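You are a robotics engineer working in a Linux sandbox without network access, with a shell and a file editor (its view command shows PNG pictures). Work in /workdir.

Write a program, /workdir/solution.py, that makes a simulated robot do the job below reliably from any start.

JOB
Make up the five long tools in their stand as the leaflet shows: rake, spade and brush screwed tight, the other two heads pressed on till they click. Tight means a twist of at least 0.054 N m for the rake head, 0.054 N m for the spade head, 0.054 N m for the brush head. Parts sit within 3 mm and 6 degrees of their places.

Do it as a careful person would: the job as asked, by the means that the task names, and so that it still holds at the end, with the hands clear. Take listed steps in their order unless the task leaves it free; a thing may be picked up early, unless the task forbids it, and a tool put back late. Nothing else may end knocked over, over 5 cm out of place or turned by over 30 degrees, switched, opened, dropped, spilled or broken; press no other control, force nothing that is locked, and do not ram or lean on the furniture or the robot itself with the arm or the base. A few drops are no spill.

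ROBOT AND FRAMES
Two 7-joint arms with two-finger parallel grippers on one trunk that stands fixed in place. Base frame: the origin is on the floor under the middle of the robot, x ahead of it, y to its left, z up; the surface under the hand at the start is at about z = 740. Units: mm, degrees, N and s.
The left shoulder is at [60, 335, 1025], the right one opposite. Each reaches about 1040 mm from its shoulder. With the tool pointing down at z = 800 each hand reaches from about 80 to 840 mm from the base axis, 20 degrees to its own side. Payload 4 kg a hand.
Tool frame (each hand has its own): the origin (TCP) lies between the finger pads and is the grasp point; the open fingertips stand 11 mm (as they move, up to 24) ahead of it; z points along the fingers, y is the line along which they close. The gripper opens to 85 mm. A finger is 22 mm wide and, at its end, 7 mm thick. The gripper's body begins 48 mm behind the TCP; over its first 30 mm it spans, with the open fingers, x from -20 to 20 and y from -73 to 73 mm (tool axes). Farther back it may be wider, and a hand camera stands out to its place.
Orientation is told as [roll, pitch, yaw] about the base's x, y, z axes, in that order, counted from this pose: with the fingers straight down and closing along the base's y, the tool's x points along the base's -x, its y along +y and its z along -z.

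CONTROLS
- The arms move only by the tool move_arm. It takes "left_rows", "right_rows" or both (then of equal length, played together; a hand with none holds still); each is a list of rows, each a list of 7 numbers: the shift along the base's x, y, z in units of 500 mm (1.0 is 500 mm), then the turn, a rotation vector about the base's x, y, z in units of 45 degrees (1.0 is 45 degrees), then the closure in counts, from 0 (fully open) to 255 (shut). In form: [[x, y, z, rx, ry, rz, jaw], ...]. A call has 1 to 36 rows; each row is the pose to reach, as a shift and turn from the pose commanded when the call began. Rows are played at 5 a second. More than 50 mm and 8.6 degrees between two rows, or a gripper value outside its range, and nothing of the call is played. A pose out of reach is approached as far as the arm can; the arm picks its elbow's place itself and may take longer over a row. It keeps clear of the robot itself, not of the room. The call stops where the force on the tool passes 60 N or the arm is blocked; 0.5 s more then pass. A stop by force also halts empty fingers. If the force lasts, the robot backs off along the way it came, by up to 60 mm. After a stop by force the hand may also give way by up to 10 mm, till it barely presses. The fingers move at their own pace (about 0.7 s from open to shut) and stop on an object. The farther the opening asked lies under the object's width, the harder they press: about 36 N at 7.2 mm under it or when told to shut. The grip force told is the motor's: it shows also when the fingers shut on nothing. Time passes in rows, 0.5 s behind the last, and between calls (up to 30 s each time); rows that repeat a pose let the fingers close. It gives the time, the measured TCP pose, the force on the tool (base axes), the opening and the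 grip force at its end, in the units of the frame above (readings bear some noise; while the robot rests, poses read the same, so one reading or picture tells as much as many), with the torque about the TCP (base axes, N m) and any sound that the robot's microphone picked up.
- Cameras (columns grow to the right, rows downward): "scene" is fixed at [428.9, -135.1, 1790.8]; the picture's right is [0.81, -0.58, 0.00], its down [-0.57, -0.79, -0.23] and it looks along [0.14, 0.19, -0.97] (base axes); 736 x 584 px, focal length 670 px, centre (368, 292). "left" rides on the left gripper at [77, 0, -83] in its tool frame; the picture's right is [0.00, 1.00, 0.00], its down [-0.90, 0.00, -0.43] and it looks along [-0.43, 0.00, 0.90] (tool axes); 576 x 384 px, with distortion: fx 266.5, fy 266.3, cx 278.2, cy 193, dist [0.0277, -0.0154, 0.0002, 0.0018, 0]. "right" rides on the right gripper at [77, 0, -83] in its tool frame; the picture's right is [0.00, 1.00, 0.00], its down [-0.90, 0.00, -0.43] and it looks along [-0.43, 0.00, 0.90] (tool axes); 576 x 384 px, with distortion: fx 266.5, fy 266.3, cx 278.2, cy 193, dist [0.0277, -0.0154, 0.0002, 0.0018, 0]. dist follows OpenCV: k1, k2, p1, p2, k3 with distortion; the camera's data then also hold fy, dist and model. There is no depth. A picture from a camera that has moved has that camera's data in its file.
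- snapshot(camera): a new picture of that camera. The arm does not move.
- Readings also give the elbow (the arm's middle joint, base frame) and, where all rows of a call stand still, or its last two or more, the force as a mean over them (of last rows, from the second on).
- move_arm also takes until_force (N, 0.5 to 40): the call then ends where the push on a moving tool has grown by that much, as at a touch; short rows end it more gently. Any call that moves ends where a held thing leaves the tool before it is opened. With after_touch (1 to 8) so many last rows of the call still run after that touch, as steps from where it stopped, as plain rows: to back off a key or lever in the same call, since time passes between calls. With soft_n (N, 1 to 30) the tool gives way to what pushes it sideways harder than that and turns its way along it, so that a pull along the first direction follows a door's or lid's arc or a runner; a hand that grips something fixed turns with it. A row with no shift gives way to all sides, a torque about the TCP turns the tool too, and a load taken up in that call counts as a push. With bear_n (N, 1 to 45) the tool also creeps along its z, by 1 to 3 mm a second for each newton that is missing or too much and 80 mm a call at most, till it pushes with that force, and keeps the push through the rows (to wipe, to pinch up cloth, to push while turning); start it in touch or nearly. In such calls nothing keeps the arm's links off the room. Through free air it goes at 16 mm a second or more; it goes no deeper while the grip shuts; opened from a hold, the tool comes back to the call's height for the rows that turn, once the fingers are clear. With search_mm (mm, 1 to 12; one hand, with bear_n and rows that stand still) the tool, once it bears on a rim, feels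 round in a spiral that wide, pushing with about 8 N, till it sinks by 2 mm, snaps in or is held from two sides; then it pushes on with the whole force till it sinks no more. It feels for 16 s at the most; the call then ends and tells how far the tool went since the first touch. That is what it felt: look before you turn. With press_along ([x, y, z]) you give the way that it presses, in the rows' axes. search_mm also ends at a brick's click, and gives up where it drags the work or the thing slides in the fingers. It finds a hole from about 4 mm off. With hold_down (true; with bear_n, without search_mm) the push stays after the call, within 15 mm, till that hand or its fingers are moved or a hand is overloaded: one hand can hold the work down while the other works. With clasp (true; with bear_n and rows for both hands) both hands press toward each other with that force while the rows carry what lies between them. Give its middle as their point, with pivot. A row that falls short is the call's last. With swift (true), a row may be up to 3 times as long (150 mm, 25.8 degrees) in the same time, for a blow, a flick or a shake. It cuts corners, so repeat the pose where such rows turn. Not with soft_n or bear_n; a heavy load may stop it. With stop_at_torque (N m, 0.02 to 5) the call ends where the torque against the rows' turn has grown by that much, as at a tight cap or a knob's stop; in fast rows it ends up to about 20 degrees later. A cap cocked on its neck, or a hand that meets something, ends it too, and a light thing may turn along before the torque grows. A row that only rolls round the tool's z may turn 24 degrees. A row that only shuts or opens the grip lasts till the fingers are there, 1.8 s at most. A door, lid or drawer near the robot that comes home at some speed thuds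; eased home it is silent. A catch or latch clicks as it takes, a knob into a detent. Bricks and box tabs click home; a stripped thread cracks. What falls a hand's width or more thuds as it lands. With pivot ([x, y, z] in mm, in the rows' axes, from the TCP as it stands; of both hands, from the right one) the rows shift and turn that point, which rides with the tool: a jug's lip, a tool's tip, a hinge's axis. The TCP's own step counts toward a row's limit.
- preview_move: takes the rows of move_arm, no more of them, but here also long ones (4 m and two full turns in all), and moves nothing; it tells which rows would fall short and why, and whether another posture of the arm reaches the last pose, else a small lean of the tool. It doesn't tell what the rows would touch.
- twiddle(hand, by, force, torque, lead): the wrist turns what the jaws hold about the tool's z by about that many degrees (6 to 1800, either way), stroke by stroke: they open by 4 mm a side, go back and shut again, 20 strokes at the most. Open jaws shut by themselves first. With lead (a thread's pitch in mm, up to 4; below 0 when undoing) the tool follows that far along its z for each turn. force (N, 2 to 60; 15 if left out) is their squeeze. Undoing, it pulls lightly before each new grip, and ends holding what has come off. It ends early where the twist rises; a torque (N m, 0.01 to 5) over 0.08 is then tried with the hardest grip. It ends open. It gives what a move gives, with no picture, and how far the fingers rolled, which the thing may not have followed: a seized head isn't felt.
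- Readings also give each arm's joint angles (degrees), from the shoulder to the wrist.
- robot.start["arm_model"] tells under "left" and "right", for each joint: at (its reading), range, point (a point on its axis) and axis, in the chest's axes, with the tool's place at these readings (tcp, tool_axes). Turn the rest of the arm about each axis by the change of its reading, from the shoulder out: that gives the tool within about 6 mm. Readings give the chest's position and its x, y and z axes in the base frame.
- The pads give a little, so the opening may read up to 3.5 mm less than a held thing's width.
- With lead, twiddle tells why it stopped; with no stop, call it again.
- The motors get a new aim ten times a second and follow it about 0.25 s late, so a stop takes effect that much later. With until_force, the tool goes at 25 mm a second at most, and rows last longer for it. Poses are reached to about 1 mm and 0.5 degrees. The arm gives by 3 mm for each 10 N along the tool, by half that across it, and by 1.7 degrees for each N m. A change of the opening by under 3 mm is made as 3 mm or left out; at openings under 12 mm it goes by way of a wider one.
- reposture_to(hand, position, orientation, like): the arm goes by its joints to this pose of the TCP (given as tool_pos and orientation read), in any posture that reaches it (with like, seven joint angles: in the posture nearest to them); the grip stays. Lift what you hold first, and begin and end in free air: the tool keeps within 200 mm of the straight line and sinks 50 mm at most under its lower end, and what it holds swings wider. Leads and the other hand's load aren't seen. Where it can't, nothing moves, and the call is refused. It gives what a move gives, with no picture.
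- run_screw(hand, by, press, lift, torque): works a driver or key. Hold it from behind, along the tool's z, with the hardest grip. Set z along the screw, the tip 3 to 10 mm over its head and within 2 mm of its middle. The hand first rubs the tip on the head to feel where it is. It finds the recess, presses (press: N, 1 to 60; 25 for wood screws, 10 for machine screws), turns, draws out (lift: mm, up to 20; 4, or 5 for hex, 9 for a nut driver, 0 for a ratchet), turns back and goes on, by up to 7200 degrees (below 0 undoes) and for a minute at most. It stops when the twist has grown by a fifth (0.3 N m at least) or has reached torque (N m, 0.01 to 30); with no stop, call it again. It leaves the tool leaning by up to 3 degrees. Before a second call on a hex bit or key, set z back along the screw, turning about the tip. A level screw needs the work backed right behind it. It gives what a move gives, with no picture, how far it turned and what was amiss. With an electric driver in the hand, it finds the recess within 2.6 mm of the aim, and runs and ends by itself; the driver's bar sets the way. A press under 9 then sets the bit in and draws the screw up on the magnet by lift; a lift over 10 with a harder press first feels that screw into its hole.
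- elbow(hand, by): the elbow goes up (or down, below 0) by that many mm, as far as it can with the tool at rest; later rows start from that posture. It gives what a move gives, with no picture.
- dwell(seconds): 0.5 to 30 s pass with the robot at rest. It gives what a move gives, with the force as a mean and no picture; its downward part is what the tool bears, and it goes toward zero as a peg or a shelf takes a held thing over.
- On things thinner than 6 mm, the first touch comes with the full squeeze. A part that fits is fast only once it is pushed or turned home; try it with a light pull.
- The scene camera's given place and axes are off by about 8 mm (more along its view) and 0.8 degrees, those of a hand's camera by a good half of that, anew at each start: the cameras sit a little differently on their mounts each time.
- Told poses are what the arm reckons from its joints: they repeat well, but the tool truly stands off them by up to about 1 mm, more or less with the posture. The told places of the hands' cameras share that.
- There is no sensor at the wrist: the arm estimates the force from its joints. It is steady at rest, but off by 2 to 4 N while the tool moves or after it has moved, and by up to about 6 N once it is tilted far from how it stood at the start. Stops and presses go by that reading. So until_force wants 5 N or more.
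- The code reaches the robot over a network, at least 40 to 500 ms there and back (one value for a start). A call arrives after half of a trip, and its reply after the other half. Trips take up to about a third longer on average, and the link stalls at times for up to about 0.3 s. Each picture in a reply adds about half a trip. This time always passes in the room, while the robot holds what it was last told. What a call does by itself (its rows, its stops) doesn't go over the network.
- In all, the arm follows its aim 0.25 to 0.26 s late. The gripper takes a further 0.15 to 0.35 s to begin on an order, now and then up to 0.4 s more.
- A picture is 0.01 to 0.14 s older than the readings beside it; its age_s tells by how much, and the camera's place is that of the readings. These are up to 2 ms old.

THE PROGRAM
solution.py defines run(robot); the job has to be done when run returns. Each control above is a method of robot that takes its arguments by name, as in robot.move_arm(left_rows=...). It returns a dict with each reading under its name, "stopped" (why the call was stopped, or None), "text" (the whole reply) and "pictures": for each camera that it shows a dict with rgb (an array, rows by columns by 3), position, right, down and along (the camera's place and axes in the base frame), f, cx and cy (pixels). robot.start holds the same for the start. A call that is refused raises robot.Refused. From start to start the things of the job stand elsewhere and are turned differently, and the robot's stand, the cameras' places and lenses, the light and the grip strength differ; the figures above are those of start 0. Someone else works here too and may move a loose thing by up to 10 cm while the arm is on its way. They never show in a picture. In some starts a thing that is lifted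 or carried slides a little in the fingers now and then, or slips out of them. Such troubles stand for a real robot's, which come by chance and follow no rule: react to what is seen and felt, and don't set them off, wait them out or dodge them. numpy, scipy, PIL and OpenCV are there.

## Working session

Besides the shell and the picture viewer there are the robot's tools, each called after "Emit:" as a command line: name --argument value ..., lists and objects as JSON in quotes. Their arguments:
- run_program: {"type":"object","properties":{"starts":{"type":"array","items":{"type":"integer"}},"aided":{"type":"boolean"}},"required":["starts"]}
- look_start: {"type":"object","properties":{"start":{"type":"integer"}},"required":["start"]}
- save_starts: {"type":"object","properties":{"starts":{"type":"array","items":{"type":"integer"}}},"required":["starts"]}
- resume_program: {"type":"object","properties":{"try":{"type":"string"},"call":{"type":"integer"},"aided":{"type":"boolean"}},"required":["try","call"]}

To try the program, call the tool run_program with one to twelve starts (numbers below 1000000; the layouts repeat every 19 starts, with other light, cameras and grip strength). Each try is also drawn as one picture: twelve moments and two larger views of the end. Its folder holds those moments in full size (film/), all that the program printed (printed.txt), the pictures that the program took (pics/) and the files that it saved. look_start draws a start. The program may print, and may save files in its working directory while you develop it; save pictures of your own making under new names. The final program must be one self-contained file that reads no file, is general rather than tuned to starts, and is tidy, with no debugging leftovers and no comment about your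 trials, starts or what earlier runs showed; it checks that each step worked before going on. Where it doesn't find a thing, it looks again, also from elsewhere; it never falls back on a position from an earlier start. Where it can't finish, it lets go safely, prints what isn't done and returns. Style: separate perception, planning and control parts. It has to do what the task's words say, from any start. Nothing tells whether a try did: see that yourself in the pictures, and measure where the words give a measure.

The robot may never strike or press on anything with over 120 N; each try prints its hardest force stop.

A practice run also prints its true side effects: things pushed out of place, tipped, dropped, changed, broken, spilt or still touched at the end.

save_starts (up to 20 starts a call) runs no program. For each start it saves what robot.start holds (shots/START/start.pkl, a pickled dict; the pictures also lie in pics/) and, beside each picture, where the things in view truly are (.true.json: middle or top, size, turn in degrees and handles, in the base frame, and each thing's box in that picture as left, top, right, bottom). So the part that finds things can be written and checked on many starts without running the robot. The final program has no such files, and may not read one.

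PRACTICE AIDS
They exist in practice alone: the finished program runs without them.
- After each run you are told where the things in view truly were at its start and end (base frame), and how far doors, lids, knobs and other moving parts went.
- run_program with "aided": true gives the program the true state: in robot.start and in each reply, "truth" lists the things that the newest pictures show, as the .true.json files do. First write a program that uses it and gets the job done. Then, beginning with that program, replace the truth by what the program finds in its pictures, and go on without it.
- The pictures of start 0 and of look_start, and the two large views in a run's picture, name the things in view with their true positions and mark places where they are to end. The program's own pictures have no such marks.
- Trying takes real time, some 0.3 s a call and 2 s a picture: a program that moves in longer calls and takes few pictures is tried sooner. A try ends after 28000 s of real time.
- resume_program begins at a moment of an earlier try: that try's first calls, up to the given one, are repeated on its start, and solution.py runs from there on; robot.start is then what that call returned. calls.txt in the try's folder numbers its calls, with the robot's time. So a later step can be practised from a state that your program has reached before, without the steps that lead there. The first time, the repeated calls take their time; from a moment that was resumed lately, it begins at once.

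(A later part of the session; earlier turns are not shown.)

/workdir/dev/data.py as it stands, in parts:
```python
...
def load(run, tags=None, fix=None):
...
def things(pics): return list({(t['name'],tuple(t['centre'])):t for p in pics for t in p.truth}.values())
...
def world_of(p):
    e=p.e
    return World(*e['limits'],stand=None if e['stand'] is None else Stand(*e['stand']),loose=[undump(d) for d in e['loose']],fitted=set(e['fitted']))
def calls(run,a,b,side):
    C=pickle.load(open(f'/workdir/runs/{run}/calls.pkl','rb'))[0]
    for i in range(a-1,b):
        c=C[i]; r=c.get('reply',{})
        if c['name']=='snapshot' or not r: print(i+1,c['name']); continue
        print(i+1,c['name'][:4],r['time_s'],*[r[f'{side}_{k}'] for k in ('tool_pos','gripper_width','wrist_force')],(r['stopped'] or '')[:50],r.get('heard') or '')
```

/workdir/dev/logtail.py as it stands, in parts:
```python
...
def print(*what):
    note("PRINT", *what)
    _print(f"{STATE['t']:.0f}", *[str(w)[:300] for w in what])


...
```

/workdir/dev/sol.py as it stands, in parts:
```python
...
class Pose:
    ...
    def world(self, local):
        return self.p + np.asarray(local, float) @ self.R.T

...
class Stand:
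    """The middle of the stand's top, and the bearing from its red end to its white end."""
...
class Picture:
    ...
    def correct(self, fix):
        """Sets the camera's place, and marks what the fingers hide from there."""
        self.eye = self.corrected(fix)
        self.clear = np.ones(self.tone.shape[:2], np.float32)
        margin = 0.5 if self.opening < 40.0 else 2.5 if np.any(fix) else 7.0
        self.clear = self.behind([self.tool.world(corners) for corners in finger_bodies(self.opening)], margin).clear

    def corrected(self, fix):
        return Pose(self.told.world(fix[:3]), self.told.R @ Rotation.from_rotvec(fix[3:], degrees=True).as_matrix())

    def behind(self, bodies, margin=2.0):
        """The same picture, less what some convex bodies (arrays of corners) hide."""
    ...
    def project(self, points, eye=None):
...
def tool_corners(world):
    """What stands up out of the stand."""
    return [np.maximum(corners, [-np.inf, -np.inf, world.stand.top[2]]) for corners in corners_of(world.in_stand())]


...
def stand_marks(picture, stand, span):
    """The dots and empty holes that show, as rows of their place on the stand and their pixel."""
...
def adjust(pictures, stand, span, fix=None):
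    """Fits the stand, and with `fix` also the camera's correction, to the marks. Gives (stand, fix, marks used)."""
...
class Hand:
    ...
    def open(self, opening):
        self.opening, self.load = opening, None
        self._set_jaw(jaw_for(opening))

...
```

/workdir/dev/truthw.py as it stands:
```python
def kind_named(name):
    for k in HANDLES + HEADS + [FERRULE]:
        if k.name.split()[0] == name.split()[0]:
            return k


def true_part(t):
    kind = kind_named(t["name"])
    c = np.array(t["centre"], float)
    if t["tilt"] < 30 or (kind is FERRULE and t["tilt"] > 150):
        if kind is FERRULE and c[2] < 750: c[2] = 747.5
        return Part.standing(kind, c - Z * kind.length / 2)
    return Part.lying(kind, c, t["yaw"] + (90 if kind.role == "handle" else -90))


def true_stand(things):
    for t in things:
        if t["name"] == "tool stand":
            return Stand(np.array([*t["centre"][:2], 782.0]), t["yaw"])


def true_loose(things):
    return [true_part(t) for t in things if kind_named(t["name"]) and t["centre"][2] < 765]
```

```bash
cd /workdir/dev; cat > t20.py <<'E'
from data import *
for run in sys.argv[1:]:
  P=load('/workdir/runs/'+run); st=true_stand(things(P[:12]))
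  for side in ('left','right'):
    S=[p for p in P[:12] if p.side==side]
    fix=[p.e['fix'] for p in P if p.side==side][-1]
    for p in S: p.correct(fix)
    s2,f2,used=adjust(S,st,4.0,fix)
    marks=[stand_marks(p,s2,4.0) for p in S]
    print(run,side,'run fix',fix.round(1),'again',f2.round(1),used,[len(m) for m in marks],s2.top.round(1),round(s2.yaw,2),'true',st.top,st.yaw)
    # all pictures, with focal scale
    A=[p for p in P[:54] if p.side==side and p.e['tag']!='pick']
    for p in A: p.correct(f2)
    A2=[p.behind(tool_corners(world_of(p)),1.0) if p.e['stand'] else p for p in A]
    marks=[stand_marks(p,s2,6.0) for p in A2]
    for usef in (0,1):
        def res(v):
            pose=Stand(s2.top+v[:3],s2.yaw+v[3]).pose
            return np.r_[np.concatenate([((p.project(pose.world(m[:,:3]),p.corrected(v[4:10]))-p.centre)*(1+usef*v[10]/100)+p.centre-m[:,3:]).ravel() for p,m in zip(A2,marks)]),2*(s2.top[2]+v[2]-782),v[4:]/30]
        r=least_squares(res,np.r_[np.zeros(4),f2,0],loss='cauchy',f_scale=.7)
        print('     all',usef,r.x.round(1),len(r.fun)//2,'rms',np.median(np.abs(r.fun)).round(2),np.percentile(np.abs(r.fun),90).round(2))
E
python t20.py 024_start3 024_start0 024_start1 024_start2
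```

```text
024_start3 left run fix [ 1.5 -1.3 -2.   0.4  0.1  0. ] again [ 1.5 -1.3 -2.   0.4  0.1  0. ] 48 [7, 6, 9, 7, 9, 10] [658.2  61.  782.1] -101.25 true [659.  61. 782.] -101.0
     all 0 [ 0.   0.  -0.   0.   1.6 -1.3 -2.1  0.4  0.   0.   0. ] 74 rms 0.12 0.35
     all 1 [-0.   0.   0.   0.   1.8 -1.3 -1.3  0.4 -0.   0.  -0.3] 74 rms 0.12 0.36
024_start3 right run fix [-1.1  3.7  3.8  0.7  0.2  0.3] again [-1.1  3.7  3.8  0.7  0.2  0.3] 45 [6, 3, 9, 9, 9, 10] [658.9  61.  780.2] -101.23 true [659.  61. 782.] -101.0
     all 0 [-0.1  0.1 -0.2  0.  -1.   4.   4.2  0.7  0.1  0.2  0. ] 121 rms 0.18 0.47
     all 1 [-0.1  0.1 -0.2  0.  -0.8  4.   3.1  0.7  0.1  0.2  0.4] 121 rms 0.18 0.46
024_start0 left run fix [-1.8 -1.3  9.3 -0.3  0.2 -0.2] again [-1.8 -1.3  9.3 -0.3  0.2 -0.2] 40 [1, 4, 9, 8, 10, 9] [697.5 -33.5 781.9] -95.87 true [697. -33. 782.] -96.0
     all 0 [-0.2  0.  -0.   0.  -1.4 -1.6  9.2 -0.4  0.1 -0.3  0. ] 144 rms 0.16 0.49
     all 1 [-0.2  0.  -0.   0.  -1.3 -1.4  9.9 -0.4  0.1 -0.3 -0.3] 144 rms 0.17 0.48
024_start0 right run fix [ 1.3  1.7  0.8 -0.2  0.2  0. ] again [ 1.3  1.7  0.8 -0.2  0.2  0. ] 44 [5, 9, 5, 8, 10, 10] [696.9 -31.7 780.4] -95.83 true [697. -33. 782.] -96.0
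     all 0 [ 0.  -0.  -0.   0.   1.4  1.7  0.8 -0.2  0.2  0.   0. ] 51 rms 0.16 0.47
     all 1 [ 0.   0.   0.1  0.   1.1  1.4  2.2 -0.2  0.2  0.  -0.7] 51 rms 0.13 0.5
024_start1 left run fix [-0.5  1.3  1.5 -0.  -0.1  0. ] again [-0.6  1.3  1.5 -0.  -0.1  0. ] 44 [0, 6, 10, 8, 10, 10] [724.   22.9 781.9] -93.46 true [724.  23. 782.] -93.0
     all 0 [-0.   0.  -0.1  0.1 -0.4  1.1  1.4 -0.1 -0.1 -0.   0. ] 146 rms 0.13 0.35
     all 1 [-0.   0.  -0.1  0.1 -0.4  1.2  1.5 -0.1 -0.1 -0.  -0. ] 146 rms 0.13 0.35
024_start1 right run fix [-3.3 -1.8 -0.  -0.7  0.3 -0.2] again [-3.2 -1.9 -0.  -0.7  0.3 -0.2] 32 [0, 8, 0, 8, 10, 10] [725.   19.3 780.9] -93.55 true [724.  23. 782.] -93.0
     all 0 [-0.   0.  -0.   0.  -3.3 -1.7 -0.  -0.7  0.3 -0.2  0. ] 40 rms 0.18 0.78
     all 1 [-0.  -0.  -0.   0.  -3.4 -1.7  0.4 -0.7  0.3 -0.2 -0.2] 40 rms 0.18 0.78
024_start2 left run fix [-4.6 -0.2  3.8 -0.2  0.3 -0.1] again [-4.6 -0.2  3.9 -0.2  0.4 -0.1] 42 [1, 7, 9, 8, 10, 9] [714.6  26.6 781.9] -103.28 true [714.  27. 782.] -103.0
     all 0 [-0.  -0.   0.  -0.  -4.6 -0.2  3.8 -0.2  0.4 -0.1  0. ] 48 rms 0.16 0.63
     all 1 [-0.  -0.   0.  -0.  -4.8 -0.2  2.9 -0.2  0.4 -0.1  0.4] 48 rms 0.15 0.62
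024_start2 right run fix [-0.9 -0.9  0.8  0.4 -0.1 -0.1] again [-1.  -0.9  0.8  0.4 -0.1 -0.1] 39 [3, 7, 3, 8, 10, 10] [713.7  27.6 781.7] -103.26 true [714.  27. 782.] -103.0
     all 0 [ 0.1  0.  -0.5 -0.  -0.5 -0.6  1.4  0.4 -0.2 -0.   0. ] 143 rms 0.17 0.62
     all 1 [ 0.1 -0.  -0.5 -0.  -0.4 -0.6  1.   0.4 -0.2 -0.   0.2] 143 rms 0.17 0.61
```

```bash
cd /workdir/runs; f(){ sed -e 's/\[ */[/g; s/  */ /g' $1/trace.txt | cut -c1-150; }; f 024_start3 | sed -n '9,75p' | grep -E "sink|refit_stand|refit_seated|refit_held" | cut -d' ' -f4- ; echo; f 024_start1 | grep -E "sink|twist|heard|seated|Setback|press" | cut -d' ' -f4- | sed -e 's/tcp.*\] f/f/' | awk '/twist/{printf "%s:%s ",$3,$4; next} {print}' | tail -62
```

```text
refit_held q 0.64 moved [0.2 -0.3 2.1] 0.5deg w 16.1 err [-0.3 0.9 -1.2] tilt 90
refit_held q 0.59 moved [-0.7 0.3 0.3] 0.4deg w 16.1 err [-0.5 0.3 -1.6] tilt 16
refit_stand err [-1.8 1.7] z 782.1 yaw -0.0
sink -> touch of 20.0 at 8.0 N: tcp [665.5 172.8 851.4] f [2.4 -0.5 2.6] w 16.1 base z 780.1
sink -> touch of 20.0 at 8.0 N: tcp [663.9 174.2 851.5] f [2.9 -0.4 2.5] w 16.1 base z 780.3
sink -> free of 20.0 at 8.0 N: tcp [668.6 171.9 839.8] f [4.5 -2.5 2.4] w 16.1 base z 768.5
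sink -> free of 19.4 at 10.0 N: tcp [668.5 171.9 819.9] f [3.3 -1.5 3. ] w 16.1 base z 748.6
refit_stand err [-1.3 0.9] z 782.1 yaw -0.1
refit_seated q 0.46 h -1.2 true err [-1.2 0.3 0.1] tilt 0
refit_held q 0.63 moved [0.5 -0.1 2. ] 0.6deg w 16.1 err [0.1 0.5 -1.4] tilt 90
refit_held q 0.54 moved [-0.3 -0.3 7.8] 4.6deg w 16.1 err [0.6 -0. -1. ] tilt 18
refit_stand err [-1.5 1.3] z 782.1 yaw -0.1
sink -> touch of 20.0 at 8.0 N: tcp [653.8 119.2 851. ] f [2.6 -0.4 2. ] w 16.1 base z 780.5
sink -> touch of 20.0 at 8.0 N: tcp [652.3 119.3 850.9] f [3.1 -0.9 2.6] w 16.1 base z 780.4
sink -> free of 20.0 at 8.0 N: tcp [656.7 117. 839. ] f [5.3 -1.7 3.1] w 16.1 base z 768.5
sink -> free of 19.4 at 10.0 N: tcp [656.8 116.9 819.4] f [4.5 -0.1 2.4] w 16.1 base z 748.9
refit_stand err [-1.1 0.5] z 782.1 yaw -0.2
refit_seated q 0.42 h -0.6 true err [-0.5 0.9 0.1] tilt 0
refit_held q 0.64 moved [1.2 -0.2 1.8] 0.5deg w 16.1 err [0.3 0.7 -0.5] tilt 90
refit_held q 0.56 moved [-1. 0. 0.6] 0.4deg w 16.1 err [0. 0.5 -1.2] tilt 16
refit_stand err [-1.4 1. ] z 782.1 yaw -0.2
sink -> free of 20.0 at 8.0 N: tcp [646.4 63.7 840.1] f [4.7 0.1 3.7] w 16.1 base z 769.7
sink -> free of 20.5 at 10.0 N: tcp [646.2 63.6 819.3] f [5.3 -1.6 2.4] w 16.1 base z 748.9
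refit_stand err [-0.9 0.4] z 782.1 yaw -0.3
refit_seated q 0.40 h -0.7 true err [-0. -0.2 0.1] tilt 0
refit_held q 0.63 moved [0.6 -0.5 1.6] 0.5deg w 16.1 err [-0.2 1.2 -0.9] tilt 90
refit_held q 0.61 moved [-0.8 0.1 0.4] 0.2deg w 16.1 err [-0. 0.2 -1.3] tilt 16
refit_stand err [-1.5 0.8] z 782.0 yaw -0.2
sink -> free of 20.0 at 8.0 N: tcp [635.6 9.2 840.1] f [4.2 0.1 3.3] w 16.1 base z 769.3
sink -> free of 20.1 at 10.0 N: tcp [635.7 9.1 819.8] f [6.3 -0.7 3.8] w 16.1 base z 749.0
refit_stand err [-1. 0.2] z 782.0 yaw -0.2
refit_seated q 0.48 h -1.1 true err [0.1 0.7 0. ] tilt 0
refit_held q 0.65 moved [0.9 -0.1 1.7] 0.8deg w 16.1 err [-0. 1.1 -1.1] tilt 90
refit_held q 0.54 moved [-1.7 0.1 1.8] 0.6deg w 16.1 err [0.2 0.5 -1.4] tilt 15
refit_stand none
refit_stand err [-1.8 -0.5] z 782.0 yaw -0.8
refit_seated q 0.09 h 0.8 true err [69.5 -2.8 54. ] tilt 69
refit_stand err [-0.6 -0.4] z 782.0 yaw -0.3

sink -> free of 28.0 at 8.0 N: f [-0.6 2.7 0.6] w 15.9 base z 888.4
sink -> free of 59.5 at 10.0 N: f [-0.1 2. 3.3] w 15.9 base z 829.9
refit_seated q 0.48 h 0.0 true err [-0.1 0.6 0.4] tilt 0
sink -> free of 28.0 at 8.0 N: f [0.3 2.9 1.4] w 15.9 base z 887.7
sink -> free of 58.8 at 10.0 N: f [-1.8 0.3 1.4] w 15.9 base z 829.7
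refit_seated q 0.51 h -0.1 true err [0.8 0.7 0.4] tilt 0
sink -> free of 17.0 at 8.0 N: f [-0.4 2.4 4.9] w 14.0 base z 902.0
sink -> free of 17.0 at 8.0 N: f [-0.5 2.6 5. ] w 14.0 base z 901.7
sink -> free of 17.0 at 8.0 N: f [-0.7 1.7 3.5] w 14.0 base z 902.0
sink -> free of 17.0 at 8.0 N: f [-2.4 2.4 3.4] w 14.0 base z 902.1
sink -> free of 17.0 at 8.0 N: f [-0.8 -1.8 2.7] w 14.0 base z 902.4
sink -> touch of 17.0 at 8.0 N: f [1.8 1.2 0.4] w 14.0 base z 903.5
refit_seated q 0.59 h 3.1 true err [-0.6 0.1 -3.1] tilt 0
80.0:0.02 400.0:-0.003 720.0:-0.235 800.0:-0.03 1120.0:0.019 1440.0:0.068 1520.0:0.165 1600.0:0.408 refit_seated q 0.52 h 0.3 true err [-0.8 0.1 -0.1] tilt 0
sink -> free of 17.0 at 8.0 N: f [-1.2 2.9 3.6] w 14.0 base z 902.1
sink -> free of 17.0 at 8.0 N: f [1.3 2.7 4.9] w 14.0 base z 902.0
sink -> free of 17.0 at 8.0 N: f [-0.9 1.9 3.7] w 14.0 base z 902.1
sink -> free of 17.0 at 8.0 N: f [-0.1 5.7 4. ] w 14.0 base z 902.0
sink -> free of 17.0 at 8.0 N: f [-0.4 -1. 4.1] w 14.0 base z 902.1
sink -> free of 17.0 at 8.0 N: f [0.3 3.7 4.2] w 14.0 base z 902.3
sink -> free of 17.0 at 8.0 N: f [-1.6 0.9 3.4] w 13.5 base z 901.9
sink -> touch of 17.0 at 8.0 N: f [2. 3.6 1.7] w 14.0 base z 902.5
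refit_seated q 0.60 h 2.7 true err [-0.8 0.3 -3.1] tilt 0
55.0:0.333 385.0:-0.004 770.0:0.013 1100.0:-0.009 1485.0:0.117 1540.0:0.552 refit_seated q 0.48 h -0.5 true err [-0.7 0.1 -0.1] tilt 0
sink -> free of 17.0 at 8.0 N: f [-1.8 3. 5.5] w 13.5 base z 902.7
sink -> free of 17.0 at 8.0 N: f [-0.6 1.5 5.9] w 13.5 base z 902.8
sink -> free of 17.0 at 8.0 N: f [-1.3 1.6 5.2] w 13.5 base z 902.7
sink -> free of 17.0 at 8.0 N: f [-0.8 3.1 4.6] w 14.0 base z 903.0
sink -> free of 17.0 at 8.0 N: f [-0.5 -1.7 5.6] w 14.0 base z 902.9
sink -> touch of 17.0 at 8.0 N: f [2.5 2. 1.2] w 13.5 base z 903.1
refit_seated q 0.73 h 2.7 true err [0.2 0.4 -3.1] tilt 0
55.0:0.003 385.0:0.002 770.0:-0.034 1100.0:0.101 1485.0:0.191 1540.0:0.095 refit_seated q 0.74 h 0.8 true err [-0.1 0.2 -0.1] tilt 0
sink -> free of 17.0 at 8.0 N: f [0.5 1.6 6.8] w 14.0 base z 906.1
sink -> free of 17.0 at 8.0 N: f [1.5 1.9 8.7] w 14.0 base z 906.1
sink -> free of 17.0 at 8.0 N: f [0.6 2.9 8.2] w 13.5 base z 906.1
sink -> touch of 17.0 at 8.0 N: f [1.8 2.3 2.5] w 13.5 base z 906.2
sink -> free of 12.2 at 27.0 N: f [1.3 3.4 13.8] w 13.5 base z 904.8
refit_seated q 0.50 h 4.6 true err [1.3 -6.6 -4.1] tilt 0
press_on_top 
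sink -> free of 24.0 at 35.0 N: f [3.9 2. 16.7] w 0.0
refit_seated q 0.51 h 4.6 true err [1.4 -6.8 -4.1] tilt 0
PRINT Setback: the tamper is not home.
refit_seated q 0.52 h 3.9 true err [-0.3 -0.7 -4. ] tilt 0
refit_seated q 0.54 h 3.8 true err [-0.2 -0.5 -4. ] tilt 0
press_on_top 
sink -> free of 24.0 at 35.0 N: f [0.1 2.3 13.8] w 0.0
refit_seated q 0.55 h 3.4 true err [-0.3 -0.7 -4. ] tilt 0
PRINT Setback: the tamper is not home.
refit_seated q 0.52 h 3.3 true err [-1.1 -5.3 -4. ] tilt 0
refit_seated q 0.51 h 3.5 true err [-0.8 -5.1 -4. ] tilt 0
press_on_top 
heard snap
sink -> free of 24.0 at 35.0 N: f [0.8 3.5 13.5] w 0.0
refit_seated q 0.47 h -0.9 true err [-1. -5.1 -0. ] tilt 0
sink -> touch of 17.0 at 8.0 N: f [1.9 2.7 1.5] w 14.0 base z 907.4
sink -> free of 13.4 at 27.0 N: f [1.3 2.9 13.7] w 14.0 base z 905.8
refit_seated q 0.64 h 5.1 true err [2. -6.1 -4. ] tilt 0
press_on_top 
sink -> free of 24.0 at 35.0 N: f [1.5 1.8 19. ] w 0.0
refit_seated q 0.63 h 5.5 true err [0.7 -6.6 -4. ] tilt 0
PRINT Setback: the wiper is not home.
refit_seated q 0.69 h 4.5 true err [-0.6 -0.6 -4. ] tilt 0
```

```bash
cd /workdir/runs; f(){ sed -e 's/\[ */[/g; s/  */ /g' $1/trace.txt | cut -c1-150; }; f 024_start1 | awk '/make_up tamper/{p=1} p' | grep -E "pick|refit" | head -9;  f 024_start1 | awk '/make_up wiper/{p=1} p' | grep -E "pick|refit" | head -6; cd ../dev; python - <<'E'
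from data import *
P=load('/workdir/runs/024_start1')
for p in P:
    if p.side=='right':
        w=world_of(p); st=true_stand(things(P[:12])); st=Stand(st.top,-93.46)
        p.correct(P[-1].e['fix'] if P[-1].side=='right' else [q.e['fix'] for q in P if q.side=='right'][-1])
        pic=p.behind(tool_corners(w),1.0) if w.stand else p
        m=stand_marks(pic,st,9.0)
        if len(m)<3: continue
        r=least_squares(lambda v:(pic.project(st.pose.world(m[:,:3])+v)-m[:,3:]).ravel(),np.zeros(3),loss='cauchy')
        q=pickle.load(open('/workdir/runs/024_start1/calls.pkl','rb'))[0][p.e['call']-2]['reply']['right_joint angles']
        print(p.index,p.e['tag'],len(m),r.x.round(1),p.tool.p,np.round(q))
        if p.index>75: break
E
```

```text
[1450s c709 p67] pick tamper [730. -263. 751.] right [0.0, -12.0, 0.0, 6.0] 
[1471s c717 p68] refit_loose q 0.51 moved [3.2 -0.1 0. ] err [2.5 -3.1 -0.4] tilt 83
[1480s c724 p69] refit_held q 0.52 moved [0.5 1.1 0.3] 0.0deg w 14.0 err [2.4 -3.3 -0.9] tilt 83
[1493s c730 p70] refit_held q 0.52 moved [0.6 0.9 0.4] 0.0deg w 14.0 err [4.1 -5.3 -0.2] tilt 9
[1493s c730 p70] refit_stand err [2.8 -5.8] z 781.9 yaw -0.5
[1533s c759 p71] refit_stand err [1.9 -6.2] z 781.9 yaw -0.7
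[1533s c759 p71] refit_seated q 0.50 h 4.6 true err [1.3 -6.6 -4.1] tilt 0
[1550s c769 p72] refit_stand err [2. -6.4] z 781.9 yaw -0.8
[1550s c769 p72] refit_seated q 0.51 h 4.6 true err [1.4 -6.8 -4.1] tilt 0
[1695s c851 p90] pick wiper [474. -286. 748.] right [0.0, -12.0, 0.0, 6.0] 
[1710s c858 p91] refit_loose q 0.58 moved [3. -1.3 0. ] err [0.8 -3.7 -0. ] tilt 90
[1719s c865 p92] refit_held q 0.67 moved [0.8 1.8 0.5] 0.0deg w 14.0 err [1.1 -2.8 -0.4] tilt 90
[1729s c870 p93] refit_held q 0.60 moved [-0. 0.1 -0. ] 0.0deg w 14.0 err [1.6 -5.1 1.4] tilt 16
[1729s c870 p93] refit_stand err [2.7 -5.8] z 782.0 yaw -0.6
[1750s c882 p94] refit_stand err [2. -5.8] z 782.0 yaw -0.7
4 look_round 8 [ 1.1 -3.8 -0.9] [ 686.  -220.   982.2] [ 12.  31.  -1.  82.   9.  42. -18.]
6 survey 8 [ 1.1 -3.3 -1. ] [683.9  45.2 877.2] [ 45.  59.   2.  52.  36.  63. -87.]
7 survey 10 [ 1.2 -4.3 -1.5] [634.4  27.  834.3] [  38.   62.  -23.  100.  122.   73. -151.]
8 survey 10 [ 0.9 -3.6 -0.9] [696.2 -26.9 872.6] [ 16.  47.   2.  84. 121. -32. -91.]
69 fit 4 [ 2.6 -6.   0.3] [610.  -26.  848.9] [ 50.  50.   1. 111. -63. -51.  18.]
70 inspect 4 [ 1.8 -6.1 -0.3] [629.6 -32.3 919. ] [ 46.  42.  -0. 110. -68. -47.  30.]
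71 inspect 4 [ 2.  -6.4 -0.3] [628.  -31.7 919.6] [ 47.  42.  -0. 109. -69. -47.  30.]
73 look_round 4 [ 1.2 -3.2 -1.4] [ 686.5 -219.9  982. ] [ 11.  31.  -2.  82.   9.  42. -18.]
85 look_round 4 [ 1.1 -2.9 -2.4] [ 685.9 -219.9  982.4] [ 12.  31.  -1.  82.   9.  42. -18.]/workdir/dev/sol.py:29: RuntimeWarning: invalid value encountered in divide
  return v / np.linalg.norm(v, axis=-1, keepdims=True)
```

```bash
cd /workdir/src; sed -n '38,52p' s2_stand.py; cd ../dev; python - <<'E'
import pickle,numpy as np
# joint drift while screwing, and trim statistics
for run in ('024_start1','024_start2'):
    C=pickle.load(open(f'/workdir/runs/{run}/calls.pkl','rb'))[0]
    out=[]
    for i,c in enumerate(C):
        rows=c['args'].get('left_rows') or c['args'].get('right_rows') or []
        if len(rows)>12 and len({r[6] for r in rows})>1:
            s='left' if 'left_rows' in c['args'] else 'right'
            out.append((i,s,c['reply'][s+'_joint angles'],c['reply']['time_s']-C[i-1]['reply'].get('time_s',0),len(rows)))
    for o in out[::9]: print(run,o[0],o[1],np.round(o[2]),round(o[3],1),o[4])
E
```

```text
    for yaw in np.arange(-180.0, 180.0, 3.0):
        score = sum(shifted(maps[min(i, 5)], *(turn(Z, yaw) @ place / CELL)[:2]) * (1.0 if i < 5 else 0.4)
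                    for i, (place, _) in enumerate(MARKS))
        i, j = np.unravel_index(np.argmax(score), score.shape)
        found.append((score[i, j], XS[i], YS[j], yaw))
    score, x, y, yaw = max(found)
    return Stand(np.array([x, y, TABLE + STAND_HEIGHT]), yaw) if score > 0.45 else None


def stand_marks(picture, stand, span):
    """The dots and empty holes that show, as rows of their place on the stand and their pixel."""
    square = np.array([HOLE_SIDE / 2 * (heading(a) + share * heading(a + 90)) for a in range(0, 360, 90)
                       for share in np.linspace(-0.7, 0.7, 6)])
    shapes = [(DOT_RADIUS * turned_body((0, 1)), turned_body((0, 1))),
              (square, np.repeat([heading(a) for a in range(0, 360, 90)], 6, axis=0))]
024_start1 414 left [ 34.  60. -11.  90. -72. -75.  32.] 7.5 24
024_start1 443 left [ 35.  60. -10.  90. -72. -75.  32.] 7.5 24
024_start1 553 left [ 28.  67. -32.  82. -63. -91.  42.] 5.6 18
024_start1 567 left [ 30.  66. -30.  82. -65. -89.  42.] 5.6 18
024_start1 659 left [ 37.  68. -25.  72. -71. -87.  47.] 5.6 18
024_start1 678 left [ 36.  69. -27.  72. -69. -88.  47.] 5.7 18
024_start1 692 left [ 35.  70. -30.  72. -68. -90.  48.] 5.3 18
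024_start2 415 left [ 29.  58. -13.  99. -57. -73.  26.] 7.3 24
024_start2 444 left [ 29.  58. -13.  99. -57. -73.  27.] 7.6 24
024_start2 540 right [  33.   58.  -12.   98.  152.   59. -159.] 5.6 18
024_start2 554 right [  35.   58.  -10.   98.  151.   59. -160.] 5.7 18
024_start2 632 right [ 36.  55.  -1. 107. -22. -61.   8.] 5.7 18
024_start2 646 right [ 32.  55.  -7. 107. -22. -63.  13.] 5.6 18
024_start2 665 right [ 32.  55.  -7. 107. -22. -63.  12.] 5.5 18
```

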